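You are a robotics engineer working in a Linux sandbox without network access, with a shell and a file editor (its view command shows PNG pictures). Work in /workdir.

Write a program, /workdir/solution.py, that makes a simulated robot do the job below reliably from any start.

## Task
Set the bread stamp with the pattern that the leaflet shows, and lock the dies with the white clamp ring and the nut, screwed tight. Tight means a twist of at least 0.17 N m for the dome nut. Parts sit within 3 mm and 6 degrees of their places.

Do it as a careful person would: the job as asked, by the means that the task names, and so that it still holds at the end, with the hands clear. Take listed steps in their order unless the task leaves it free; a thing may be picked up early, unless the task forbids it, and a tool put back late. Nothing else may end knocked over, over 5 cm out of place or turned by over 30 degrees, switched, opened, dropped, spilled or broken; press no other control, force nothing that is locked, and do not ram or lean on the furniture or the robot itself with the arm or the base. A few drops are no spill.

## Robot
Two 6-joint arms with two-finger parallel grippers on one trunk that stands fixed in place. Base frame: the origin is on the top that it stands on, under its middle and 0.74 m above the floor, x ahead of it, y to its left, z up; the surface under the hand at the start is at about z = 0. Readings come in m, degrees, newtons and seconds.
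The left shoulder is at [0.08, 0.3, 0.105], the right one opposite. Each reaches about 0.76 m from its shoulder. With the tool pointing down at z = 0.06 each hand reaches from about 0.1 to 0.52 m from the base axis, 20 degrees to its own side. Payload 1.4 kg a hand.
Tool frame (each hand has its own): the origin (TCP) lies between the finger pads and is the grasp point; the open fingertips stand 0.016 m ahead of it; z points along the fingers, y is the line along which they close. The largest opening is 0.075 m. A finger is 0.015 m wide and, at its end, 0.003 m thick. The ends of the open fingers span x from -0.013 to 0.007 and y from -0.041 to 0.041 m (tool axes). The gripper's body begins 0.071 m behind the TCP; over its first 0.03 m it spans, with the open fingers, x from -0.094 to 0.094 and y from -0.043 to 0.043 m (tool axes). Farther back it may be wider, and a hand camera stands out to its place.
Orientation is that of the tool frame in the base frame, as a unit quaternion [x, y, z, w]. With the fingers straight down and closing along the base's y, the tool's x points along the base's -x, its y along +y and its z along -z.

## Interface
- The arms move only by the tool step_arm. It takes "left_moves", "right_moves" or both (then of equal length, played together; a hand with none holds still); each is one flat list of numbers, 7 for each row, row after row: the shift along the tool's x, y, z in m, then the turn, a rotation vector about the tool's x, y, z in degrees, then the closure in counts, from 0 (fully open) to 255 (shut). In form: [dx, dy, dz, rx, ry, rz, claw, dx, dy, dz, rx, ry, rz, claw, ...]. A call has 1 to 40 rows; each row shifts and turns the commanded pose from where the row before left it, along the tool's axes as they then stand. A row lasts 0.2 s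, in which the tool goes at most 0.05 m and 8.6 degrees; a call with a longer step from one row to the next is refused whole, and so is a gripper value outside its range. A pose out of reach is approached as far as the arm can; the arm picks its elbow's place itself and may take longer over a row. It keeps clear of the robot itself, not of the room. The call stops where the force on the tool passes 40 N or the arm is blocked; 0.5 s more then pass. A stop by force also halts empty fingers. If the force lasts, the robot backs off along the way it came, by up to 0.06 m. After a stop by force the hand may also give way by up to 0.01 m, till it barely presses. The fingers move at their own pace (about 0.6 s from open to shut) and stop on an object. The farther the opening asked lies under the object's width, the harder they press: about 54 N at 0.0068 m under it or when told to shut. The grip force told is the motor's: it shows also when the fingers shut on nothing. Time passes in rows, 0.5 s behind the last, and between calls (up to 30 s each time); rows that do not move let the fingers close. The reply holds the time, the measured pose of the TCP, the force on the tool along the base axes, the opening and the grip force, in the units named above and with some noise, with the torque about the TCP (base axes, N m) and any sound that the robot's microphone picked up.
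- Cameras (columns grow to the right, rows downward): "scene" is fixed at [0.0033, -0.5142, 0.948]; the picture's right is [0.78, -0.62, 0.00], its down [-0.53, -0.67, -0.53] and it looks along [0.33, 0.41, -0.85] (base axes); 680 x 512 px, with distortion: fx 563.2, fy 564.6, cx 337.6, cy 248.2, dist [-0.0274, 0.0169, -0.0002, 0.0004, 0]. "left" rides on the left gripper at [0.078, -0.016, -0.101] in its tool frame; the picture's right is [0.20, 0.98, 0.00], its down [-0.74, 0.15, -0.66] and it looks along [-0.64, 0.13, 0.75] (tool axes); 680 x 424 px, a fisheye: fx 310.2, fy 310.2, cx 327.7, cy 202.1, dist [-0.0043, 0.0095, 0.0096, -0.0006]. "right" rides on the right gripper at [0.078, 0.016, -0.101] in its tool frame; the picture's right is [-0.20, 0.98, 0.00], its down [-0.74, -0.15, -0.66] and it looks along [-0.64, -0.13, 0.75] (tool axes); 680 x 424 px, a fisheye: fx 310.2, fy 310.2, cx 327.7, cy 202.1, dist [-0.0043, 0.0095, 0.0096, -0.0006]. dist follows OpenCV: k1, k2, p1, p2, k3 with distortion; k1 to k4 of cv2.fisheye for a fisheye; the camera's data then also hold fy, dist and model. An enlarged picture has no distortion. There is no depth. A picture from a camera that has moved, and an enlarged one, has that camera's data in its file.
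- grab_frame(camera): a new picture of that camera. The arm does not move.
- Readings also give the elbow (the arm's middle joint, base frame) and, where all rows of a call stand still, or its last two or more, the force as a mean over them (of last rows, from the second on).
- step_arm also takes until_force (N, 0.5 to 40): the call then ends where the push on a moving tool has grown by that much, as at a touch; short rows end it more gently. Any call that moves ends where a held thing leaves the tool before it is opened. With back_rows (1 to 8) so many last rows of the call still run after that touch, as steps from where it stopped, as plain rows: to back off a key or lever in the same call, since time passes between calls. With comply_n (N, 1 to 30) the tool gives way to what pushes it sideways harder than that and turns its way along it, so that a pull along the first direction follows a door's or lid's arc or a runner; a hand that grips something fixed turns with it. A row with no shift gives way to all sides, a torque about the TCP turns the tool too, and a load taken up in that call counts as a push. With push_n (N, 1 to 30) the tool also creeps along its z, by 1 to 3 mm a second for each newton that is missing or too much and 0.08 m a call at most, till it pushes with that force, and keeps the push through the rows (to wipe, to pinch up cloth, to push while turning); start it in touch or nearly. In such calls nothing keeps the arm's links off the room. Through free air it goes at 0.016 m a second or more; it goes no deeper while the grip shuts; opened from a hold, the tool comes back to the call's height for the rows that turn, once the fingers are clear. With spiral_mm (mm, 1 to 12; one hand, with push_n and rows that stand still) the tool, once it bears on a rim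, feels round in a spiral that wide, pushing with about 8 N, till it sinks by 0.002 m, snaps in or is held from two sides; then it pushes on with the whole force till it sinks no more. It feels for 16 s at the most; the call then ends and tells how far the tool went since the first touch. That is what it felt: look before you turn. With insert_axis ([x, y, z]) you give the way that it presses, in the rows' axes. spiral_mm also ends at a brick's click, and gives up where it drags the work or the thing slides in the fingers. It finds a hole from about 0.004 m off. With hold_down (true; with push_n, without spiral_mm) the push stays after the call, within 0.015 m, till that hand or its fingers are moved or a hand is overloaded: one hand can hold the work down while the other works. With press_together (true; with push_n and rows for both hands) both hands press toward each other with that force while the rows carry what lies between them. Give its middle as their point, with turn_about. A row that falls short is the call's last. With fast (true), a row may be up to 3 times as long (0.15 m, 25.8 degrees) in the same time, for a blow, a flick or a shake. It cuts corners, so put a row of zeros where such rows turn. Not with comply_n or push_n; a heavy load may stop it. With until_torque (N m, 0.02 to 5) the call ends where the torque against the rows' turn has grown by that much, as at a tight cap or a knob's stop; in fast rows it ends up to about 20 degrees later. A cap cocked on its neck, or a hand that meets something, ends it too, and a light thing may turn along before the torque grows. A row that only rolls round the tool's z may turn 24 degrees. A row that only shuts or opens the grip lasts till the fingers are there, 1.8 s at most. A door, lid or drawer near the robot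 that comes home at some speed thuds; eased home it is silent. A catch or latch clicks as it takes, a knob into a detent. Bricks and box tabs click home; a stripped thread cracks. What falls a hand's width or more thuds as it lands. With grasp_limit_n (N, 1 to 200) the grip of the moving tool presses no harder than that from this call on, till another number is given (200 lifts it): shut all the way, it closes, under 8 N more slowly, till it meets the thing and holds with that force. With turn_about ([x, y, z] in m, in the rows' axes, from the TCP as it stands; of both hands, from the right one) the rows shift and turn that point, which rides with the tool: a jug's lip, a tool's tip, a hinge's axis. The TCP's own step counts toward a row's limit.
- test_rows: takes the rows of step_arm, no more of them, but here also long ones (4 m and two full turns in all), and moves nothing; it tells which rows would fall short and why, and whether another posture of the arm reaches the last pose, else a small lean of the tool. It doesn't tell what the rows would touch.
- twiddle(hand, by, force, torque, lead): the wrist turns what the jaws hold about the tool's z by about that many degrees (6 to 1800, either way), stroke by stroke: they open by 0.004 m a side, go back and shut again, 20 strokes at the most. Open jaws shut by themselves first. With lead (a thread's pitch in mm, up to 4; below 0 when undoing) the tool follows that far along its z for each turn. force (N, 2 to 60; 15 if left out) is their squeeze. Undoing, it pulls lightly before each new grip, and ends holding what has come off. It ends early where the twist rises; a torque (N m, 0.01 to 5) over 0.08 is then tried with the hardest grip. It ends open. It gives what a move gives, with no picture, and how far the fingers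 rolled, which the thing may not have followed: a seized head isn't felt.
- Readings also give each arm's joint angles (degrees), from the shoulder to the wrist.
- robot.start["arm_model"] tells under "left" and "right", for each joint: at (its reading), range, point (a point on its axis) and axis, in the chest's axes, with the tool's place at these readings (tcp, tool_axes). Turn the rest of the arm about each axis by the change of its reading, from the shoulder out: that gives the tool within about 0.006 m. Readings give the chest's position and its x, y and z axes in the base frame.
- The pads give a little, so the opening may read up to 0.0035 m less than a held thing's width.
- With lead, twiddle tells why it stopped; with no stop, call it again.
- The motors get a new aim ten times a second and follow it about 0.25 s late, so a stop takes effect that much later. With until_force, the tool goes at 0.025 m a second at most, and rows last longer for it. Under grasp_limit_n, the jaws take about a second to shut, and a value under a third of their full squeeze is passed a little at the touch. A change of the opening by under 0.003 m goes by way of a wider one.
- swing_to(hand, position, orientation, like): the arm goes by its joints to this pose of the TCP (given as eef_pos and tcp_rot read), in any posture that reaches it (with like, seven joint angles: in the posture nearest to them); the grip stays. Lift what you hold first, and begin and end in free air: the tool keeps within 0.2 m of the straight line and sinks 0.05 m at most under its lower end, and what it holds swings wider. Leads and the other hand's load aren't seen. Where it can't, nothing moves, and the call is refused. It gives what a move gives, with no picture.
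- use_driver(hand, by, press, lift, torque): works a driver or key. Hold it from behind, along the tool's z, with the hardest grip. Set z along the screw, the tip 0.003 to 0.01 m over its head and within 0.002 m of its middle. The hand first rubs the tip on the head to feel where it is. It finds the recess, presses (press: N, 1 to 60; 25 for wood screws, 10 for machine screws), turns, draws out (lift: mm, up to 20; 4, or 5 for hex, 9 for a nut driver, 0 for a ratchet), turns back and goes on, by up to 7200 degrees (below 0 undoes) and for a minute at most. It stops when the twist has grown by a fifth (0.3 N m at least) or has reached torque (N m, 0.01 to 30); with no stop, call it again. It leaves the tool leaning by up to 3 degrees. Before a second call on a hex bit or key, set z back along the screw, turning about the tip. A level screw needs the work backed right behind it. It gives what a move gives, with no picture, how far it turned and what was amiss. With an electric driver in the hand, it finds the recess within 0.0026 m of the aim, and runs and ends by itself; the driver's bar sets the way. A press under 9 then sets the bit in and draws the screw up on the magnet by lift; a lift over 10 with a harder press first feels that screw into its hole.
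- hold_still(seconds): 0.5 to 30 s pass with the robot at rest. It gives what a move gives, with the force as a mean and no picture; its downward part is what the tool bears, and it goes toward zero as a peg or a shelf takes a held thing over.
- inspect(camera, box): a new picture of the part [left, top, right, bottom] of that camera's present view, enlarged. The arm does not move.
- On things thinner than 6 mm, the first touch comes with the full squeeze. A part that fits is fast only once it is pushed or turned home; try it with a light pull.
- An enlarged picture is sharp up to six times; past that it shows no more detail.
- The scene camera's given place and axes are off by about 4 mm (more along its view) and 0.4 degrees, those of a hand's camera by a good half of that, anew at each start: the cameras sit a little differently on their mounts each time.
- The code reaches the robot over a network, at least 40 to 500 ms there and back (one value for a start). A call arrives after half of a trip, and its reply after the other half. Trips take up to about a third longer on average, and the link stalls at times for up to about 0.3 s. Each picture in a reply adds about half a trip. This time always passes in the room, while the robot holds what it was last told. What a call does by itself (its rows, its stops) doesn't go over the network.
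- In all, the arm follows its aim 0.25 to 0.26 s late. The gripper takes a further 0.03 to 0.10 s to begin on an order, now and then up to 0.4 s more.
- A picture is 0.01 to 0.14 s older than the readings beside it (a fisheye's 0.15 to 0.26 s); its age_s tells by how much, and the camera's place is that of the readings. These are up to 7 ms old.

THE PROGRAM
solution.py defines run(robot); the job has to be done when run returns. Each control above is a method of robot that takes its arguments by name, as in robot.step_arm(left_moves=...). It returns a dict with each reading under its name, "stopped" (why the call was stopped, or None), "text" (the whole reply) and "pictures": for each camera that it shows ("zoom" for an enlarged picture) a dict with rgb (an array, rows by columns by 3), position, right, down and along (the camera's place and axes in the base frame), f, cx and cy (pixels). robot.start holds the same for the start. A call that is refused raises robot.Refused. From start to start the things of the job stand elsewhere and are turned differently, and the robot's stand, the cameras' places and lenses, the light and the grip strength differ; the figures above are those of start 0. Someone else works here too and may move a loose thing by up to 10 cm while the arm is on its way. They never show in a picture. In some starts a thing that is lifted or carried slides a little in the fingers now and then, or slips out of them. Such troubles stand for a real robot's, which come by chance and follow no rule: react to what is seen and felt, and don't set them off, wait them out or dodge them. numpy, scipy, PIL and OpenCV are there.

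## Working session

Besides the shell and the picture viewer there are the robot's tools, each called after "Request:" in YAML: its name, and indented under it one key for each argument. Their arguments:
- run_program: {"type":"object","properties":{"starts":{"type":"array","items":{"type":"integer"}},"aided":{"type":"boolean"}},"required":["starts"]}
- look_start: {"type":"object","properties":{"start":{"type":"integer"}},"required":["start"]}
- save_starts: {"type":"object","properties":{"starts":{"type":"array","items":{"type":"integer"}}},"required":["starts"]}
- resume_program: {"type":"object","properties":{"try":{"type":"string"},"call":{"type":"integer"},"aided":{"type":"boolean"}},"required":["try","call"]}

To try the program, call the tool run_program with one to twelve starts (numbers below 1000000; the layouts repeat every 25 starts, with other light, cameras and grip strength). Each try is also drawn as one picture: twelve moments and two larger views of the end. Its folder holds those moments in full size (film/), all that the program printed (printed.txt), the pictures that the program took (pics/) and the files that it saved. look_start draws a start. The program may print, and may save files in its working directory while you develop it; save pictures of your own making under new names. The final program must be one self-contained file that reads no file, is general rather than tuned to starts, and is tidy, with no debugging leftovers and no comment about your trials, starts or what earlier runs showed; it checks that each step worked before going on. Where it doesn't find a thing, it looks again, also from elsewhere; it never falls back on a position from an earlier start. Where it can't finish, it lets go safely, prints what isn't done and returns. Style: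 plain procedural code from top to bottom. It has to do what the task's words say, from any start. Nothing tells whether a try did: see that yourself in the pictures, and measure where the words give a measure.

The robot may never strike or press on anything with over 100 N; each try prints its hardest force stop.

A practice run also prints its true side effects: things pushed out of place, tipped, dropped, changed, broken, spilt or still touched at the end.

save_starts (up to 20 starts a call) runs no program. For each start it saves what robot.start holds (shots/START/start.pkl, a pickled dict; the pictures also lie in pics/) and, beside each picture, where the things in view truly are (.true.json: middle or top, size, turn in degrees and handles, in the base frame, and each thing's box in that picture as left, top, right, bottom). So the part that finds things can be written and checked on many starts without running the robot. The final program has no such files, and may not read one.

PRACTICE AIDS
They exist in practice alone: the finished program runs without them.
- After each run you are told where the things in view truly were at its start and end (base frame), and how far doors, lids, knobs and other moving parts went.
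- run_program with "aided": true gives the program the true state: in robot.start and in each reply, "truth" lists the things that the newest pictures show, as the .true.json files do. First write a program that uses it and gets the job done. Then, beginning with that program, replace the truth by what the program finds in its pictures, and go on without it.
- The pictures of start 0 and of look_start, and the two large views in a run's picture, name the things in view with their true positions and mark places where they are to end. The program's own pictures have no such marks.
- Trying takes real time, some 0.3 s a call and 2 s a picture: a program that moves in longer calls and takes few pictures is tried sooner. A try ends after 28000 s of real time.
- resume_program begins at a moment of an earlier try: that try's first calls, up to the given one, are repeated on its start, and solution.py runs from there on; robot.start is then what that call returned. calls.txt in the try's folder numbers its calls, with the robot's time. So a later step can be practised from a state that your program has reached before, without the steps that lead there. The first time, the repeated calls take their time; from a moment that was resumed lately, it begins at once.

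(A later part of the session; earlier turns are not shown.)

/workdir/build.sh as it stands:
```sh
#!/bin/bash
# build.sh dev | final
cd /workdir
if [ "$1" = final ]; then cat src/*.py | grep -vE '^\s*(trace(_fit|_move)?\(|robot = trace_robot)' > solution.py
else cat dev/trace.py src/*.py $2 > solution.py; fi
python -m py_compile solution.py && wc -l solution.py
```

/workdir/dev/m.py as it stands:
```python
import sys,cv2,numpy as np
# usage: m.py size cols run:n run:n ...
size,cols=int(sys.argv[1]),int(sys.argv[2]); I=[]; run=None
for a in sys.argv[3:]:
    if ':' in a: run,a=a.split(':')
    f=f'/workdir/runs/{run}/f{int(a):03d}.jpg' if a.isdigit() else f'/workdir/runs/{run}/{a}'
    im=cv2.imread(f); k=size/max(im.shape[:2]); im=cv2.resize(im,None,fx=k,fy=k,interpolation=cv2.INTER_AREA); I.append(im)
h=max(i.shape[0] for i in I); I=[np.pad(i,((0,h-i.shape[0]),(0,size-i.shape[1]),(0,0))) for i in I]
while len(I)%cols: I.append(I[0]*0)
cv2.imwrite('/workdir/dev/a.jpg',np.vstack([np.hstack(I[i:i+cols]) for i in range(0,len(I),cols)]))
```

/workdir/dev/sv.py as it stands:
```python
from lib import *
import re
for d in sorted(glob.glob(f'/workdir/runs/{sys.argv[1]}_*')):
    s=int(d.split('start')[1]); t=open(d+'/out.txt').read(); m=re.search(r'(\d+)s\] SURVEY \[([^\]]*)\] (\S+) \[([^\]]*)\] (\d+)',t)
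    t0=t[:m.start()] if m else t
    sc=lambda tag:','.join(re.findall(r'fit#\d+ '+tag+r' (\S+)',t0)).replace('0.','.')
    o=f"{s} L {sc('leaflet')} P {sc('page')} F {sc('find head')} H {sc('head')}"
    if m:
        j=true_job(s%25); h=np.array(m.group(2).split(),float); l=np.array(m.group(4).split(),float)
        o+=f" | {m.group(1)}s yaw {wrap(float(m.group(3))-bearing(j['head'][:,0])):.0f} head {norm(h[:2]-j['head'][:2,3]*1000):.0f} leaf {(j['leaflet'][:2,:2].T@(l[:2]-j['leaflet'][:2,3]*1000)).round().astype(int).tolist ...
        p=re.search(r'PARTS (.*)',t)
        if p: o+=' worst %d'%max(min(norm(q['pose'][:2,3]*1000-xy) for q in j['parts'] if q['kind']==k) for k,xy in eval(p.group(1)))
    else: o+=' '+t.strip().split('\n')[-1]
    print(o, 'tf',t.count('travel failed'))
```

```bash
cd /workdir; ./build.sh final && awk 'length>120{print FILENAME":"FNR": "$0}' solution.py; grep -n "trace" solution.py; python -m pyflakes solution.py 2>&1 | head; cat src/20_shape_tools.py src/25_shapes.py; cat dev/ev.sh
```

```text
1854 solution.py
python3.13: No module named pyflakes
# ---------------------------------------------------------------- shapes of the things (given in mm)

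def circle(radius, count, inner=None, x=0):
    """A regular polygon; with inner, every second corner lies at that radius."""
    a = np.arange(count) * 2 * np.pi / count
    r = np.where(np.arange(count) % 2, inner or radius, radius)
    return np.c_[x + r * np.cos(a), r * np.sin(a)]


def rectangle(x, y):
    return np.array([[x, y], [-x, y], [-x, -y], [x, -y]], float)


def level(outline, z):
    return np.c_[outline, np.full(len(outline), z)] * MM


def loop(points):
    return np.stack([points, np.roll(points, -1, 0)], 1)


def solid(low, high, slack=0.15):
    """A body between two outlines. It hides what lies behind its hull, less the slack."""
    planes = np.unique(np.round(ConvexHull(np.r_[low, high]).equations, 6), axis=0)
    planes[:, 3] += np.where(abs(planes[:, 2]) > 0.99, 0.1, slack) * MM
    return dict(low=low, high=high, planes=planes)


def prism(outline, bottom, top, slack=0.15):
    return solid(level(outline, bottom), level(outline, top), slack)


def piece(colour, solids, edges=(), domes=()):
    """A shape is a list of such pieces. A dome is given as the map that makes it out of a ball of radius 1."""
    return dict(colour=colour, solids=solids, edges=np.concatenate([np.zeros((0, 2, 3)), *edges]), domes=domes)


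def placed(shape, T):
    """The same shape, given in another frame."""
    back = inv(T)
    return [dict(part, edges=apply(T, part["edges"]), domes=[T @ dome for dome in part["domes"]],
                 solids=[dict(low=apply(T, body["low"]), high=apply(T, body["high"]), planes=body["planes"] @ back)
                         for body in part["solids"]]) for part in shape]


def die_shape(colour, boss, top=19.54, slack=0.15, marks=()):
    """A wedge with a raised motif. The origin lies under the motif; x points away from the wedge's tip."""
    a = np.radians(np.linspace(-27.77, 27.77, 7))
    wedge = np.r_[[[12.11, -4.65]], 50 * np.c_[np.cos(a), np.sin(a)], [[12.11, 4.65]]] - [MOTIF_RADIUS / MM, 0]
    outlines = [(wedge, 0), (wedge, 8.43), (boss, 8.28), (boss, top), *((mark, top) for mark in marks)]
    return [piece(colour, [prism(wedge, 0, 8.43), prism(boss, 8.43, top, slack)],
                  [loop(level(*outline)) for outline in outlines])]


def sunk(shape):
    """The shape without the edges of its underside, which a pocket hides."""
    return [dict(part, edges=part["edges"][part["edges"][:, 0, 2] > 0]) for part in shape]


def head_shape():
    """The origin lies on the stud's axis, level with the pockets' floor; x points through a pocket."""
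    circles = [(56, 72, 8), (56, 72, -8.91), (51.6, 72, 8), (10.29, 24, 8.53)]
    rib = MM * np.array([[[13, 0, 5.36], [46, 0, 5.36]], [[15, 1.56, 3.94], [44, 1.56, 3.94]],
                         [[15, -1.56, 3.94], [44, -1.56, 3.94]]])
    edges = [loop(level(circle(radius, count), z)) for radius, count, z in circles]
    edges += [apply(spin(2, 30 + 60 * k), rib) for k in range(6)]
    return [piece("brown", [prism(circle(56, 72), -8.91, 0), prism(circle(11.58, 24), 0, 7.3)], edges),
            piece("steel", [prism(circle(2.98, 24), 8.53, 28.63)], [loop(level(circle(2.09, 12), STUD_TOP / MM))])]


def clamp_shape():
    rim = circle(20.18, 32, 19.4)
    return [piece("white", [prism(rim[::2], 0, 8.98, 0.6)],
                  [loop(level(rim, 0)), loop(level(rim, 8.98)), loop(level(circle(4.28, 16), 9.58))])]


def nut_shape():
    knurl, collar = circle(12, 40, 11.27), circle(7.9, 24)
    outlines = [(knurl, 4.5), (knurl, 15.43), (collar, 0.5), (circle(3.15, 24), 0.9)]
    dome = shift(0, 0, 15.43 * MM) @ pose(np.diag([11.05, 11.05, 4.9]) * MM)
    return [piece("brass", [prism(knurl[::2], 4.5, 15.43, 0.7), prism(collar, 0.9, 4.5, 0.5)],
                  [loop(level(*outline)) for outline in outlines], [dome])]


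def finger_shape(width):
    """Both fingers, in the tool's frame."""
    sections = [MM * np.array([[front, inner, z], [front, outer, z], [back, outer_back, z], [back, inner, z]])
                for z, front, back, inner, outer, outer_back in FINGER_SECTIONS]
    shape = []
    for side in (1, -1):
        tip, middle, root = ((section + [0, width / 2, 0]) * [1, side, 1] for section in sections)
        shape.append(piece("grey", [solid(tip, middle), solid(middle, root)], [loop(tip)]))
    return shape


HEAD_HEIGHT = 74.5 * MM
STUD_TOP = 29.53 * MM
MOTIF_RADIUS = 35.4 * MM
FINGER_SECTIONS = [(16, 6, -6.25, 0, 2.83, 2.5), (-10, 5.92, -28.3, 0.67, 7.46, 6), (-50, 9, -64.4, 3.2, 27.6, 20)]
LEAF_OUTLINE = np.sign(circle(1, 16)) * abs(circle(1, 16)) ** [1, 1.44] * [12.1, 7.05]
SHAPES = {"leaf die": die_shape("green", LEAF_OUTLINE),
          "sun die": die_shape("yellow", circle(10.42, 16, 7.91), slack=2),
          "ring die": die_shape("red", circle(9.63, 32), top=18.82, marks=[circle(5.52, 24)]),
          "block die": die_shape("blue", rectangle(7, 7)),
          "clamp ring": clamp_shape(), "nut": nut_shape(), "head": head_shape()}


#!/bin/bash
# ev.sh RUN : event summary
for d in /workdir/runs/$1_*; do f=$d/out.txt
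echo "$(basename $d): plans $(grep -c PLAN $f) lost $(grep -c LOST $f) replan $(grep -c replan $f) land $(grep -c released $f) downs $(grep -c ' down ' $f) travelfail $(grep -c 'travel failed' $f) left $(grep -c 'left the tool' $f) short $(grep -c 'as far as the arm' $f) refused $(grep -c refused $f) strokes $(grep -c ' stroke ' $f) twist $(grep twist $f | awk '{printf "%d ",$4}') $(grep END $f | cut -d' ' -f2-)"
done
```

```bash
cd /workdir && ./build.sh dev && rm -rf dev/snap/src_025 && cp -r src dev/snap/src_025 && df -h /workdir | tail -1
```

```text
1919 solution.py
/dev/vda        252G  8.8G   73G  11% /
```

Request:
run_program:
  starts: [300,301,303,307,309,312,314,317,318,320,322,324]

```text
start 300: the program ran to its end; ended at 726 s after 506 calls; force stops 0; side effects: none; picture: runs/025_start300/film.png
truly, at the start (base frame, m): ring die middle [0.566, 0.007, 0.01], turned -100.0 degrees; leaf die middle [0.568, -0.099, 0.01], turned -116.0 degrees; sun die middle [0.352, -0.216, 0.01], turned -81.0 degrees; sun die middle [0.531, 0.196, 0.01], turned -155.0 degrees; leaf die middle [0.461, -0.466, 0.01], turned -128.0 degrees; ring die middle [0.406, -0.321, 0.01], turned -22.0 degrees; clamp ring middle [0.297, 0.221, 0.005], turned 136.0 degrees; dome nut middle [0.235, -0.27, 0.01], turned 54.0 degrees; block die middle [0.481, -0.342, 0.01], turned 110.0 degrees; stamp head middle [0.44, -0.12, 0.054], turned -90.0 degrees; block die middle [0.467, 0.014, 0.01], turned 160.0 degrees; stamp leaflet middle [0.729, -0.12, 0.133], turned -90.0 degrees
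truly, at the end (base frame, m): ring die middle [0.412, -0.135, 0.084], turned -153.0 degrees; leaf die middle [0.441, -0.089, 0.084], turned 87.0 degrees; sun die middle [0.467, -0.137, 0.084], turned -32.0 degrees; sun die middle [0.413, -0.103, 0.084], turned 147.0 degrees; leaf die middle [0.439, -0.152, 0.084], turned -92.0 degrees; ring die middle [0.468, -0.105, 0.084], turned 27.0 degrees; clamp ring middle [0.44, -0.12, 0.088], turned 43.0 degrees; dome nut middle [0.44, -0.12, 0.103], turned 59.0 degrees; stamp head middle [0.44, -0.12, 0.054], turned -92.0 degrees; block die middle [0.481, -0.342, 0.01], turned 110.0 degrees; block die middle [0.467, 0.014, 0.01], turned 160.0 degrees
The dies are set and locked, and the nut is tight.

start 301: the program ran to its end; ended at 757 s after 559 calls; force stops 0; side effects: none; picture: runs/025_start301/film.png
truly, at the start (base frame, m): ring die middle [0.508, -0.035, 0.01], turned 53.0 degrees; leaf die middle [0.478, -0.113, 0.01], turned 133.0 degrees; sun die middle [0.167, 0.002, 0.01], turned 169.0 degrees; sun die middle [0.621, 0.088, 0.01], turned 68.0 degrees; leaf die middle [0.349, 0.152, 0.01], turned -82.0 degrees; ring die middle [0.279, 0.047, 0.01], turned 66.0 degrees; clamp ring middle [0.466, 0.182, 0.005], turned -102.0 degrees; stamp leaflet middle [0.561, -0.232, 0.133], turned -138.0 degrees; stamp head middle [0.368, -0.042, 0.054], turned -135.0 degrees; block die middle [0.24, -0.228, 0.01], turned 65.0 degrees; block die middle [0.482, 0.034, 0.01], turned 115.0 degrees
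truly, at the end (base frame, m): ring die middle [0.338, -0.033, 0.084], turned 162.0 degrees; leaf die middle [0.345, -0.064, 0.084], turned -138.0 degrees; sun die middle [0.375, -0.073, 0.084], turned -78.0 degrees; sun die middle [0.36, -0.012, 0.084], turned 102.0 degrees; leaf die middle [0.391, -0.021, 0.084], turned 42.0 degrees; ring die middle [0.398, -0.052, 0.084], turned -17.0 degrees; clamp ring middle [0.367, -0.043, 0.088], turned 43.0 degrees; dome nut middle [0.368, -0.042, 0.103], turned 128.0 degrees; block die middle [0.24, -0.228, 0.01], turned 65.0 degrees; stamp head middle [0.368, -0.042, 0.054], turned -137.0 degrees; stamp leaflet middle [0.561, -0.232, 0.133], turned -138.0 degrees; block die middle [0.482, 0.034, 0.01], turned 115.0 degrees
The dies are set and locked, and the nut is tight.

start 303: the program ran to its end; ended at 658 s after 463 calls; force stops 0; side effects: none; picture: runs/025_start303/film.png
truly, at the start (base frame, m): ring die middle [0.394, 0.115, 0.01], turned 105.0 degrees; leaf die middle [0.489, 0.098, 0.01], turned 161.0 degrees; sun die middle [0.192, -0.102, 0.01], turned 155.0 degrees; sun die middle [0.525, 0.178, 0.01], turned 20.0 degrees; leaf die middle [0.282, -0.333, 0.01], turned 138.0 degrees; ring die middle [0.421, -0.482, 0.01], turned 137.0 degrees; clamp ring middle [0.487, 0.005, 0.005], turned -15.0 degrees; dome nut middle [0.211, -0.345, 0.01], turned -62.0 degrees; block die middle [0.431, -0.342, 0.01], turned 110.0 degrees; stamp head middle [0.39, -0.12, 0.054], turned -90.0 degrees; block die middle [0.417, 0.014, 0.01], turned 160.0 degrees; stamp leaflet middle [0.652, -0.087, 0.133], turned -91.0 degrees
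truly, at the end (base frame, m): ring die middle [0.362, -0.135, 0.084], turned -153.0 degrees; leaf die middle [0.391, -0.089, 0.084], turned 87.0 degrees; sun die middle [0.417, -0.137, 0.084], turned -32.0 degrees; sun die middle [0.363, -0.104, 0.084], turned 147.0 degrees; leaf die middle [0.389, -0.152, 0.084], turned -92.0 degrees; ring die middle [0.418, -0.105, 0.084], turned 28.0 degrees; clamp ring middle [0.39, -0.121, 0.088], turned -47.0 degrees; dome nut middle [0.39, -0.12, 0.103], turned -43.0 degrees; stamp head middle [0.39, -0.12, 0.054], turned -91.0 degrees; block die middle [0.431, -0.342, 0.01], turned 110.0 degrees; block die middle [0.417, 0.014, 0.01], turned 160.0 degrees
The dies are set and locked, and the nut is tight.

start 307: the program ran to its end; ended at 910 s after 518 calls; force stops 0; side effects: none; picture: runs/025_start307/film.png
truly, at the start (base frame, m): ring die middle [0.497, 0.149, 0.01], turned -89.0 degrees; leaf die middle [0.487, 0.077, 0.01], turned -108.0 degrees; sun die middle [0.424, -0.095, 0.01], turned 128.0 degrees; sun die middle [0.066, 0.104, 0.01], turned 84.0 degrees; leaf die middle [0.729, 0.088, 0.01], turned -9.0 degrees; ring die middle [0.4, 0.205, 0.01], turned 105.0 degrees; clamp ring middle [0.141, 0.146, 0.005], turned 59.0 degrees; dome nut middle [0.64, 0.032, 0.01], turned 162.0 degrees; stamp leaflet middle [0.37, 0.379, 0.133], turned 0.0 degrees; stamp head middle [0.37, 0.09, 0.054], turned 0.0 degrees; block die middle [0.236, 0.117, 0.01], turned -110.0 degrees; block die middle [0.592, 0.131, 0.01], turned -160.0 degrees
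truly, at the end (base frame, m): ring die middle [0.385, 0.062, 0.084], turned -63.0 degrees; leaf die middle [0.402, 0.089, 0.084], turned -3.0 degrees; sun die middle [0.353, 0.063, 0.084], turned -122.0 degrees; sun die middle [0.387, 0.117, 0.084], turned 57.0 degrees; leaf die middle [0.339, 0.091, 0.084], turned 177.0 degrees; ring die middle [0.355, 0.118, 0.084], turned 117.0 degrees; clamp ring middle [0.37, 0.09, 0.088], turned 50.0 degrees; dome nut middle [0.37, 0.09, 0.103], turned 127.0 degrees; stamp leaflet middle [0.37, 0.379, 0.133], turned 0.0 degrees; block die middle [0.236, 0.117, 0.01], turned -110.0 degrees; stamp head middle [0.37, 0.09, 0.054], turned -2.0 degrees; block die middle [0.592, 0.131, 0.01], turned -160.0 degrees
The dies are set and locked, and the nut is tight.

start 309: the program ran to its end; ended at 820 s after 591 calls; force stops 0; side effects: none; picture: runs/025_start309/film.png
truly, at the start (base frame, m): ring die middle [0.481, 0.07, 0.01], turned 73.0 degrees; leaf die middle [0.294, -0.064, 0.01], turned 172.0 degrees; sun die middle [0.559, -0.145, 0.01], turned 101.0 degrees; sun die middle [0.428, 0.15, 0.01], turned 38.0 degrees; leaf die middle [0.433, -0.302, 0.01], turned 166.0 degrees; ring die middle [0.417, -0.175, 0.01], turned -9.0 degrees; clamp ring middle [0.35, 0.299, 0.005], turned -152.0 degrees; dome nut middle [0.476, -0.258, 0.01], turned -146.0 degrees; stamp head middle [0.467, -0.057, 0.054], turned -45.0 degrees; block die middle [0.391, 0.057, 0.01], turned -155.0 degrees; block die middle [0.652, -0.185, 0.01], turned 155.0 degrees; stamp leaflet middle [0.671, 0.117, 0.133], turned -48.0 degrees
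truly, at the end (base frame, m): ring die middle [0.457, -0.087, 0.084], turned -107.0 degrees; leaf die middle [0.488, -0.08, 0.084], turned -48.0 degrees; sun die middle [0.497, -0.049, 0.084], turned 12.0 degrees; sun die middle [0.436, -0.064, 0.084], turned -168.0 degrees; leaf die middle [0.445, -0.033, 0.084], turned 133.0 degrees; ring die middle [0.476, -0.026, 0.084], turned 72.0 degrees; clamp ring middle [0.466, -0.056, 0.088], turned -26.0 degrees; dome nut middle [0.467, -0.057, 0.103], turned 22.0 degrees; block die middle [0.391, 0.057, 0.01], turned -155.0 degrees; stamp head middle [0.467, -0.057, 0.054], turned -47.0 degrees
The dies are set and locked, and the nut is tight.

start 312: the program ran to its end; ended at 1104 s after 656 calls; force stops 0; side effects: none; picture: runs/025_start312/film.png
truly, at the start (base frame, m): ring die middle [0.467, 0.204, 0.01], turned -84.0 degrees; leaf die middle [0.277, -0.179, 0.01], turned 106.0 degrees; sun die middle [0.42, 0.135, 0.01], turned 151.0 degrees; sun die middle [0.291, 0.181, 0.01], turned -144.0 degrees; leaf die middle [0.354, -0.212, 0.01], turned 13.0 degrees; ring die middle [0.343, -0.43, 0.01], turned -84.0 degrees; clamp ring middle [0.152, 0.042, 0.005], turned -157.0 degrees; dome nut middle [0.511, -0.285, 0.01], turned 135.0 degrees; block die middle [0.431, -0.292, 0.01], turned 110.0 degrees; stamp head middle [0.39, -0.07, 0.054], turned -90.0 degrees; block die middle [0.417, 0.064, 0.01], turned 160.0 degrees; stamp leaflet middle [0.65, -0.027, 0.133], turned -83.0 degrees
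truly, at the end (base frame, m): ring die middle [0.362, -0.085, 0.084], turned -153.0 degrees; leaf die middle [0.389, -0.102, 0.084], turned -92.0 degrees; sun die middle [0.417, -0.087, 0.084], turned -32.0 degrees; sun die middle [0.363, -0.053, 0.084], turned 147.0 degrees; leaf die middle [0.391, -0.038, 0.084], turned 87.0 degrees; ring die middle [0.418, -0.055, 0.084], turned 27.0 degrees; clamp ring middle [0.39, -0.07, 0.088], turned 92.0 degrees; dome nut middle [0.39, -0.07, 0.103], turned 79.0 degrees; block die middle [0.431, -0.292, 0.01], turned 110.0 degrees; stamp head middle [0.39, -0.07, 0.054], turned -91.0 degrees; block die middle [0.417, 0.064, 0.01], turned 160.0 degrees
The dies are set and locked, and the nut is tight.

start 314: the program ran to its end; ended at 611 s after 449 calls; force stops 0; side effects: none; picture: runs/025_start314/film.png
truly, at the start (base frame, m): ring die middle [0.281, -0.003, 0.01], turned 31.0 degrees; leaf die middle [0.284, 0.346, 0.01], turned 19.0 degrees; sun die middle [0.285, -0.197, 0.01], turned 100.0 degrees; sun die middle [0.189, -0.015, 0.01], turned 3.0 degrees; leaf die middle [0.326, -0.281, 0.01], turned -42.0 degrees; ring die middle [0.497, -0.208, 0.01], turned -24.0 degrees; clamp ring middle [0.506, 0.023, 0.005], turned -94.0 degrees; dome nut middle [0.383, -0.44, 0.01], turned 121.0 degrees; block die middle [0.431, -0.292, 0.01], turned 110.0 degrees; stamp head middle [0.39, -0.07, 0.054], turned -90.0 degrees; block die middle [0.417, 0.064, 0.01], turned 160.0 degrees; stamp leaflet middle [0.657, -0.065, 0.133], turned -90.0 degrees
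truly, at the end (base frame, m): ring die middle [0.418, -0.055, 0.084], turned 27.0 degrees; leaf die middle [0.391, -0.038, 0.084], turned 87.0 degrees; sun die middle [0.363, -0.053, 0.084], turned 147.0 degrees; sun die middle [0.417, -0.087, 0.084], turned -32.0 degrees; leaf die middle [0.389, -0.102, 0.084], turned -92.0 degrees; ring die middle [0.362, -0.085, 0.084], turned -153.0 degrees; clamp ring middle [0.39, -0.07, 0.088], turned -124.0 degrees; dome nut middle [0.39, -0.07, 0.103], turned 120.0 degrees; block die middle [0.431, -0.292, 0.01], turned 110.0 degrees; stamp head middle [0.39, -0.07, 0.054], turned -92.0 degrees; block die middle [0.417, 0.064, 0.01], turned 160.0 degrees
The dies are set and locked, and the nut is tight.

start 317: the program ran to its end; ended at 849 s after 446 calls; force stops 0; side effects: none; picture: runs/025_start317/film.png
truly, at the start (base frame, m): ring die middle [0.286, 0.159, 0.01], turned -1.0 degrees; leaf die middle [0.214, 0.187, 0.01], turned 53.0 degrees; sun die middle [0.442, -0.253, 0.01], turned 10.0 degrees; sun die middle [0.241, 0.034, 0.01], turned 91.0 degrees; leaf die middle [0.246, -0.114, 0.01], turned 131.0 degrees; ring die middle [0.602, -0.341, 0.01], turned -165.0 degrees; clamp ring middle [0.373, 0.108, 0.005], turned -28.0 degrees; dome nut middle [0.291, -0.165, 0.01], turned -100.0 degrees; block die middle [0.582, -0.185, 0.01], turned 155.0 degrees; stamp head middle [0.396, -0.057, 0.054], turned -45.0 degrees; block die middle [0.32, 0.057, 0.01], turned -155.0 degrees; stamp leaflet middle [0.589, 0.142, 0.133], turned -46.0 degrees
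truly, at the end (base frame, m): ring die middle [0.405, -0.026, 0.084], turned 72.0 degrees; leaf die middle [0.374, -0.033, 0.084], turned 132.0 degrees; sun die middle [0.427, -0.049, 0.084], turned 12.0 degrees; sun die middle [0.365, -0.064, 0.084], turned -168.0 degrees; leaf die middle [0.417, -0.08, 0.084], turned -47.0 degrees; ring die middle [0.386, -0.087, 0.084], turned -107.0 degrees; clamp ring middle [0.396, -0.057, 0.088], turned -47.0 degrees; dome nut middle [0.396, -0.057, 0.103], turned -145.0 degrees; stamp head middle [0.396, -0.057, 0.054], turned -47.0 degrees; block die middle [0.32, 0.057, 0.01], turned -155.0 degrees; stamp leaflet middle [0.589, 0.142, 0.133], turned -46.0 degrees; block die middle [0.582, -0.185, 0.01], turned 155.0 degrees
The dies are set and locked, and the nut is tight.

start 318: the program ran to its end; ended at 669 s after 534 calls; force stops 0; side effects: none; picture: runs/025_start318/film.png
truly, at the start (base frame, m): ring die middle [0.217, 0.146, 0.01], turned 87.0 degrees; leaf die middle [0.297, -0.057, 0.01], turned -97.0 degrees; sun die middle [0.321, -0.154, 0.01], turned -124.0 degrees; sun die middle [0.409, 0.165, 0.01], turned -75.0 degrees; leaf die middle [0.239, -0.284, 0.01], turned -170.0 degrees; ring die middle [0.419, -0.21, 0.01], turned 96.0 degrees; clamp ring middle [0.392, 0.248, 0.005], turned -72.0 degrees; dome nut middle [0.539, -0.186, 0.01], turned 156.0 degrees; block die middle [0.481, -0.292, 0.01], turned 110.0 degrees; stamp head middle [0.44, -0.07, 0.054], turned -90.0 degrees; block die middle [0.467, 0.064, 0.01], turned 160.0 degrees; stamp leaflet middle [0.669, -0.022, 0.133], turned -90.0 degrees
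truly, at the end (base frame, m): ring die middle [0.412, -0.085, 0.084], turned -153.0 degrees; leaf die middle [0.438, -0.102, 0.084], turned -92.0 degrees; sun die middle [0.467, -0.087, 0.084], turned -32.0 degrees; sun die middle [0.413, -0.053, 0.084], turned 148.0 degrees; leaf die middle [0.441, -0.038, 0.084], turned 87.0 degrees; ring die middle [0.468, -0.055, 0.084], turned 27.0 degrees; clamp ring middle [0.439, -0.07, 0.088], turned -175.0 degrees; dome nut middle [0.44, -0.07, 0.103], turned 134.0 degrees; block die middle [0.481, -0.292, 0.01], turned 110.0 degrees; stamp head middle [0.44, -0.07, 0.054], turned -92.0 degrees; block die middle [0.467, 0.064, 0.01], turned 160.0 degrees
The dies are set and locked, and the nut is tight.

start 320: the program ran to its end; ended at 795 s after 563 calls; force stops 0; side effects: none; picture: runs/025_start320/film.png
truly, at the start (base frame, m): ring die middle [0.453, 0.275, 0.01], turned -113.0 degrees; leaf die middle [0.214, -0.017, 0.01], turned 2.0 degrees; sun die middle [0.412, -0.22, 0.01], turned -13.0 degrees; sun die middle [0.482, 0.194, 0.01], turned 62.0 degrees; leaf die middle [0.303, -0.123, 0.01], turned -50.0 degrees; ring die middle [0.343, -0.278, 0.01], turned -160.0 degrees; clamp ring middle [0.302, 0.157, 0.005], turned 153.0 degrees; dome nut middle [0.42, -0.124, 0.01], turned -89.0 degrees; block die middle [0.481, -0.242, 0.01], turned 110.0 degrees; block die middle [0.467, 0.114, 0.01], turned 160.0 degrees; stamp head middle [0.44, -0.02, 0.054], turned -90.0 degrees; stamp leaflet middle [0.702, 0.093, 0.133], turned -83.0 degrees
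truly, at the end (base frame, m): ring die middle [0.412, -0.035, 0.084], turned -153.0 degrees; leaf die middle [0.442, 0.012, 0.084], turned 88.0 degrees; sun die middle [0.467, -0.037, 0.084], turned -33.0 degrees; sun die middle [0.413, -0.003, 0.084], turned 147.0 degrees; leaf die middle [0.439, -0.052, 0.084], turned -93.0 degrees; ring die middle [0.468, -0.005, 0.084], turned 27.0 degrees; clamp ring middle [0.44, -0.02, 0.088], turned -131.0 degrees; dome nut middle [0.44, -0.02, 0.103], turned -168.0 degrees; block die middle [0.481, -0.242, 0.01], turned 110.0 degrees; block die middle [0.467, 0.114, 0.01], turned 160.0 degrees; stamp head middle [0.44, -0.02, 0.054], turned -92.0 degrees
The dies are set and locked, and the nut is tight.

start 322: the program ran to its end; ended at 788 s after 569 calls; force stops 0; side effects: none; picture: runs/025_start322/film.png
truly, at the start (base frame, m): ring die middle [0.383, 0.15, 0.01], turned 18.0 degrees; leaf die middle [0.282, -0.024, 0.01], turned -127.0 degrees; sun die middle [0.32, -0.144, 0.01], turned -141.0 degrees; sun die middle [0.55, 0.248, 0.01], turned -171.0 degrees; leaf die middle [0.317, -0.366, 0.01], turned 116.0 degrees; ring die middle [0.313, -0.209, 0.01], turned -89.0 degrees; clamp ring middle [0.47, 0.214, 0.005], turned 118.0 degrees; dome nut middle [0.542, -0.203, 0.01], turned 66.0 degrees; block die middle [0.481, -0.292, 0.01], turned 110.0 degrees; stamp head middle [0.44, -0.07, 0.054], turned -90.0 degrees; block die middle [0.467, 0.064, 0.01], turned 160.0 degrees; stamp leaflet middle [0.701, -0.168, 0.133], turned -92.0 degrees
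truly, at the end (base frame, m): ring die middle [0.412, -0.085, 0.084], turned -153.0 degrees; leaf die middle [0.441, -0.038, 0.084], turned 87.0 degrees; sun die middle [0.467, -0.087, 0.084], turned -33.0 degrees; sun die middle [0.413, -0.053, 0.084], turned 148.0 degrees; leaf die middle [0.439, -0.102, 0.084], turned -93.0 degrees; ring die middle [0.468, -0.055, 0.084], turned 27.0 degrees; clamp ring middle [0.44, -0.069, 0.088], turned 5.0 degrees; dome nut middle [0.44, -0.07, 0.103], turned 23.0 degrees; block die middle [0.481, -0.292, 0.01], turned 110.0 degrees; stamp head middle [0.44, -0.07, 0.054], turned -92.0 degrees; block die middle [0.467, 0.064, 0.01], turned 160.0 degrees
The dies are set and locked, and the nut is tight.

start 324: the program ran to its end; ended at 762 s after 487 calls; force stops 0; side effects: none; picture: runs/025_start324/film.png
truly, at the start (base frame, m): ring die middle [0.252, -0.045, 0.01], turned 119.0 degrees; leaf die middle [0.258, 0.126, 0.01], turned -26.0 degrees; sun die middle [0.46, -0.271, 0.01], turned 135.0 degrees; sun die middle [0.513, -0.017, 0.01], turned 142.0 degrees; leaf die middle [0.349, -0.287, 0.01], turned -79.0 degrees; ring die middle [0.206, -0.233, 0.01], turned 113.0 degrees; clamp ring middle [0.243, 0.213, 0.005], turned 46.0 degrees; dome nut middle [0.285, -0.377, 0.01], turned -96.0 degrees; block die middle [0.431, -0.342, 0.01], turned 110.0 degrees; stamp head middle [0.39, -0.12, 0.054], turned -90.0 degrees; block die middle [0.417, 0.014, 0.01], turned 160.0 degrees; stamp leaflet middle [0.679, -0.12, 0.133], turned -90.0 degrees
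truly, at the end (base frame, m): ring die middle [0.418, -0.105, 0.084], turned 27.0 degrees; leaf die middle [0.391, -0.088, 0.084], turned 88.0 degrees; sun die middle [0.417, -0.137, 0.084], turned -32.0 degrees; sun die middle [0.363, -0.104, 0.084], turned 147.0 degrees; leaf die middle [0.389, -0.152, 0.084], turned -93.0 degrees; ring die middle [0.362, -0.135, 0.084], turned -153.0 degrees; clamp ring middle [0.39, -0.121, 0.088], turned -48.0 degrees; dome nut middle [0.39, -0.12, 0.103], turned -90.0 degrees; stamp head middle [0.39, -0.12, 0.054], turned -92.0 degrees; block die middle [0.431, -0.342, 0.01], turned 110.0 degrees; block die middle [0.417, 0.014, 0.01], turned 160.0 degrees
The dies are set and locked, and the nut is tight.
```

```bash
cd /workdir/dev && bash ev.sh 025 && python sv.py 025 | cut -c1-200
```

```text
025_start300: plans 12 lost 1 replan 1 land 3 downs 8 travelfail 0 left 0 short 0 refused 0 strokes 15 twist 17 18 17 21 22 25 26 27 27 36 38  726s] END None
025_start301: plans 13 lost 2 replan 4 land 1 downs 8 travelfail 0 left 0 short 0 refused 0 strokes 14 twist 16 16 18 21 21 26 31 32 37 39  757s] END None
025_start303: plans 10 lost 0 replan 0 land 2 downs 8 travelfail 0 left 0 short 0 refused 0 strokes 14 twist 20 27 32 42 35 37  658s] END None
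025_start307: plans 15 lost 3 replan 5 land 1 downs 8 travelfail 0 left 0 short 0 refused 0 strokes 14 twist 18 19 20 21 24 31 33 32 35 40 48  910s] END None
025_start309: plans 12 lost 1 replan 1 land 3 downs 10 travelfail 0 left 0 short 0 refused 0 strokes 20 twist 10 17 19 21 23 19 28 27 30 27 35 43 44  820s] END None
025_start312: plans 10 lost 0 replan 0 land 2 downs 21 travelfail 0 left 0 short 0 refused 0 strokes 14 twist 15 19 21 25 17 22 30 26 33 32 42 43  1103s] END None
025_start314: plans 9 lost 1 replan 1 land 0 downs 8 travelfail 0 left 0 short 0 refused 0 strokes 15 twist 14 17 18 21 22 22 22 30 27 32 31 32 21 10 18 34 45  610s] END None
025_start317: plans 8 lost 0 replan 0 land 0 downs 8 travelfail 0 left 0 short 0 refused 0 strokes 17 twist 9 21 25 23 22 27 27 29 32 39 37  849s] END None
025_start318: plans 9 lost 0 replan 0 land 1 downs 10 travelfail 0 left 0 short 0 refused 0 strokes 18 twist 19 15 19 25 22 28 25 30 37 39  669s] END None
025_start320: plans 10 lost 1 replan 0 land 2 downs 9 travelfail 1 left 1 short 0 refused 0 strokes 23 twist 10 14 23 21 25 28 25 26 26 37 41  795s] END None
025_start322: plans 13 lost 2 replan 2 land 3 downs 9 travelfail 0 left 0 short 0 refused 0 strokes 18 twist 10 20 21 23 27 25 29 31 33 34 39  788s] END None
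025_start324: plans 9 lost 0 replan 0 land 1 downs 9 travelfail 0 left 0 short 0 refused 0 strokes 14 twist 20 21 22 32 24 33 31 37 36  762s] END None
300 L 4.56 P 6.54,6.43 F .92,.9,.83,.87,.94,.95,.88 H  | 60s yaw 0 head 2 leaf [-2, 15] n 10 tf 0
301 L 3.56,1.3 P 5.1,1.07,.89,5.0,3.86,6.86 F .48,.5,.87,.77,.72,.86,.7,.74,.94 H  | 115s yaw -0 head 1 leaf [16, -5] n 10 tf 0
303 L 6.03 P 6.68,2.95 F .91,.86,.83,.84,.94,.93,.91 H  | 63s yaw 0 head 2 leaf [-3, 10] n 10 tf 0
307 L 2.46,2.87 P 3.46,4.48,4.66 F .53,.5,.89,.89,.91,.86,.82,.92,.9 H  | 96s yaw -0 head 3 leaf [2, 19] n 10 tf 0
309 L 5.22 P 7.12,4.11 F .49,.51,.17,.14,.43,.16,.51,.48,.27,.62,.76,.83,.83,.91,.91,.87 H  | 85s yaw 0 head 2 leaf [-2, 14] n 10 tf 0
312 L 5.66 P 6.79,6.34 F .91,.86,.84,.86,.9,.93,.9 H  | 74s yaw 0 head 1 leaf [-1, 9] n 10 tf 0
314 L 5.54 P 6.83,5.81 F .93,.93,.9,.91,.92,.87,.92 H  | 57s yaw 0 head 2 leaf [-2, 9] n 10 tf 0
317 L 3.71 P 5.28,3.79 F .48,.44,.81,.84,.89,.89,.9,.92,.87 H  | 89s yaw -0 head 2 leaf [0, 8] n 10 tf 0
318 L 2.85 P 4.19,5.13 F .42,.16,.49,.23,.41,.16,.3,.8,.93,.92,.92,.91,.91,.89 H  | 74s yaw -0 head 1 leaf [-4, 14] n 10 tf 0
320 L 6.03 P 7.02,5.68 F .91,.87,.84,.86,.92,.94,.94 H  | 60s yaw 0 head 1 leaf [-6, 10] n 10 tf 1
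322 L 3.6 P 5.94,4.89 F .13,.38,.22,.15,.78,.92,.86,.88,.91,.9,.89 H  | 82s yaw 0 head 1 leaf [5, 11] n 10 tf 0
324 L 5.74 P 6.78,4.8 F .53,.6,.91,.87,.9,.91,.83,.86 H  | 112s yaw 1 head 2 leaf [1, 10] n 10 tf 0
```

```bash
cd /workdir/dev; grep -E "PLAN| down |released|set " ../runs/025_start312/out.txt | cut -c1-175; A=""; for s in 301 307 309 317 318 322 324; do for n in $(grep -oE "fit#[0-9]+ find head 0\.[3-6]" ../runs/025_start$s/out.txt | grep -oE "#[0-9]+" | tr -d '#' | sed -n '1p;$p' | uniq); do A="$A 025_start$s:$n"; done; done; echo $A; python m.py 400 4 $A
```

```text
[58 74s] PLAN leaf die 0 right 0.65 lean 0.0 [ 276.3 -173.6    0. ] 0.0 
[81 122s]   down [-0.8 -0.3 -1.1] [-1.  -2.1 -0.1] [0.9 0.2 5.8] tool [-0.8  0.3  1.1]
[85 126s]  fit#36 set leaf die 0.8 [-2.3  0.3 -2.7 -0.1] 0.62
[85 126s] PLAN leaf die 3 right 0.3 lean 5.0 [ 358.4 -209.3    0. ] 0.0 
[121 176s]   down [-0.2 -0.6  3.3] [ 1.9  0.9 -0. ] [-0.7 -0.5  9.3] tool [ 0.1 -0.8 -3.3]
[129 186s]   down [-1.2  2.   3.3] [-0.8  0.8 -0. ] [ 0.6  4.2 11.7] tool [ 1.1  1.8 -3.5]
[144 205s]   down [-1.7 -0.2  3. ] [-0.4  1.8  0.3] [-2.8 -2.4  5.7] tool [ 1.6 -0.4 -3. ]
[151 214s]   down [ 2.7 -0.3 -1.9] [-1.2  1.5  0.1] [-4.4 -3.2 -2.4] tool [-2.6 -0.2  2. ]
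[155 218s]  fit#63 set leaf die 0.8 [-1.6  0.8 -2.5  0.4] 0.7
[155 218s] PLAN sun die 1 left 4.29 lean 0.0 [415.7 136.2   0. ] 0.0 relay
[173 254s]   released 0.82 1.3 [-0.9  2.9  8.6]
[176 259s] PLAN sun die 1 right 0.46 lean 5.0 [197.6 -59.3   2.4] 0.95 
[204 304s]   down [ 0.1  0.2 -0.7] [-0.3 -0.4  0.3] [-3.7 -2.1  4.9] tool [-0.2  0.2  0.7]
[208 309s]  fit#78 set sun die 0.76 [ 0.2  1.3 -2.7  0.3] 0.25
[208 309s] PLAN sun die 4 left 1.89 lean 15.0 [288.2 177.1   0. ] 0.0 
[243 358s]   down [2.  0.4 6.4] [ 0.1 -2.   0.4] [-4.3  4.5  8.3] tool [ 0.2 -1.3 -6.5]
[250 367s]   down [ 1.3 -0.9  6.2] [-0.5 -2.1  0.1] [-2.9  3.2  7. ] tool [ 0.2  0.2 -6.4]
[264 385s]   down [-1.1  0.8 -0.3] [-0.1 -0.5 -0.6] [-5.3  6.3 -2.3] tool [-1.2 -0.3  0.6]
[268 391s]  fit#98 set sun die 0.72 [ 1.   0.4 -1.1 -0.5] 0.2
[268 391s] PLAN ring die 2 right 0.58 lean 10.0 [ 342.4 -435.4    0. ] 0.0 
[302 450s]   down [-3.1 -1.   5.5] [-1.9 -0.   0.3] [-3.5 -2.2 11.6] tool [ 2.4  0.3 -5.9]
[315 469s]   down [-0.2  0.1  5.8] [-1.6 -0.9  0.3] [-3.6 -1.8 11.3] tool [-0.7  0.1 -5.8]
[321 478s]   down [-3.4 -0.3  5.3] [-1.8  0.4  0.4] [-3.  -2.7 12.2] tool [ 2.5  1.  -5.7]
[333 495s]   down [-0.8 -0.8  5.5] [-1.9 -0.4  0.4] [-2.4 -0.9 15.4] tool [ 0.3 -0.4 -5.6]
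[346 514s]   down [-2.9  1.4  5.2] [ 0.1  0.9 -0. ] [-2.8 -1.5 13.2] tool [ 1.4  2.6 -5.4]
[365 541s]   down [-2.5  1.1  5.3] [ 0.4  0.6 -0.3] [-4.6 -3.3  5.9] tool [ 1.2  2.2 -5.5]
[374 559s]   released 2.52 2.23 [-0.4 -1.8  6.2]
[377 562s] PLAN ring die 2 right 0.92 lean 10.0 [ 141.4 -101.7    1.8] 0.75 
[401 607s]   down [ 0.6 -0.8 -0.5] [-0.5  0.9  0.1] [-2.8 -2.4 -0.4] tool [-0.9 -0.1  0.6]
[405 612s]  fit#147 set ring die 0.79 [ 0.7  0.7 -1.1  0.9] 0.91
[405 612s] PLAN ring die 5 left 3.64 lean 20.0 [466.4 198.5   0. ] 0.0 
[441 669s]   down [-0.4  1.1  3.9] [ 0.2 -0.9  0.3] [-0.9  1.5  0.4] tool [-2.4  0.3 -3.3]
[449 680s]   down [-0.7  0.4  2.8] [-0.2 -0.6  0. ] [-0.9  2.2 -0.3] tool [-1.3  0.6 -2.5]
[461 696s]   down [ 0.3 -0.6  1.1] [ 0.8 -0.7  0.4] [ 2.1 -2.5  9.4] tool [ 0.2 -0.3 -1.2]
[465 701s]  fit#165 set ring die 0.71 [ 1.4  1.3 -1.  -0.6] 1.22
[465 701s] PLAN clamp ring None right 0.33 lean 5.0 [153.3  41.6   0. ] 0.0 
[491 744s]   down [-0.3  0.7 -2.9] [-1.7 -1.2  0.5] [-3.6 -1.7 -1.3] tool [-0.4  0.5  2.9]
[495 749s]  fit#175 set clamp ring 0.96 [-0.3  0.8  0.2 -1.4] 0.14
[495 749s] PLAN nut None right 0.46 lean 5.0 [ 509.8 -281.3    0. ] 0.0 
[517 783s]   down [ 0.2  0.  -0.1] [ 0.   0.  -0.5] [-0.4  0.   2.7] tool [-0.1  0.   0.1]
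[521 788s]  fit#185 set nut 0.82 [ 0.1  0.1 -0.1 -0.3] 0.02
[526 798s]  fit#187 set nut 0.79 [ 0.   0.   0.  -0.3] 0.07
[531 805s]  fit#189 set nut 0.8 [ 0.  -0.1  0.1 -0.6] 0.12
[539 827s]  fit#191 set nut 0.83 [ 0.1 -0.  -0.6  4.2] 0.12
[547 847s]  fit#193 set nut 0.83 [-0.  -0.  -0.6  6.4] 0.15
[555 868s]  fit#195 set nut 0.82 [ 0.   0.  -0.5 -2.9] 0.19
[563 888s]  fit#197 set nut 0.81 [ 0.2  0.  -0.3 -1.2] 0.21
[571 908s]  fit#199 set nut 0.82 [ 0.2  0.1 -0.5 -1.1] 0.19
[579 928s]  fit#201 set nut 0.81 [ 0.1 -0.  -0.7 -0.7] 0.24
[587 949s]  fit#203 set nut 0.83 [ 0.2  0.1 -0.4 -0.5] 0.25
[595 969s]  fit#205 set nut 0.83 [ 0.2  0.  -0.3 -2.4] 0.22
[603 989s]  fit#207 set nut 0.83 [ 0.1  0.  -0.7 -1.4] 0.26
[611 1009s]  fit#209 set nut 0.83 [ 0.3  0.1 -0.3 -0.9] 0.27
[620 1032s]  fit#211 set nut 0.83 [ 0.1  0.  -0.1 -0.7] 0.23
[628 1054s]  fit#213 set nut 0.83 [ 0.1  0.1 -1.1 -0.8] 0.32
[637 1068s]  fit#215 set nut 0.84 [ 0.2  0.  -0.   3.9] 0.31
025_start301:3 025_start301:4 025_start307:5 025_start307:6 025_start309:3 025_start309:12 025_start317:3 025_start317:4 025_start318:3 025_start318:9 025_start322:4 025_start324:3 025_start324:4
```

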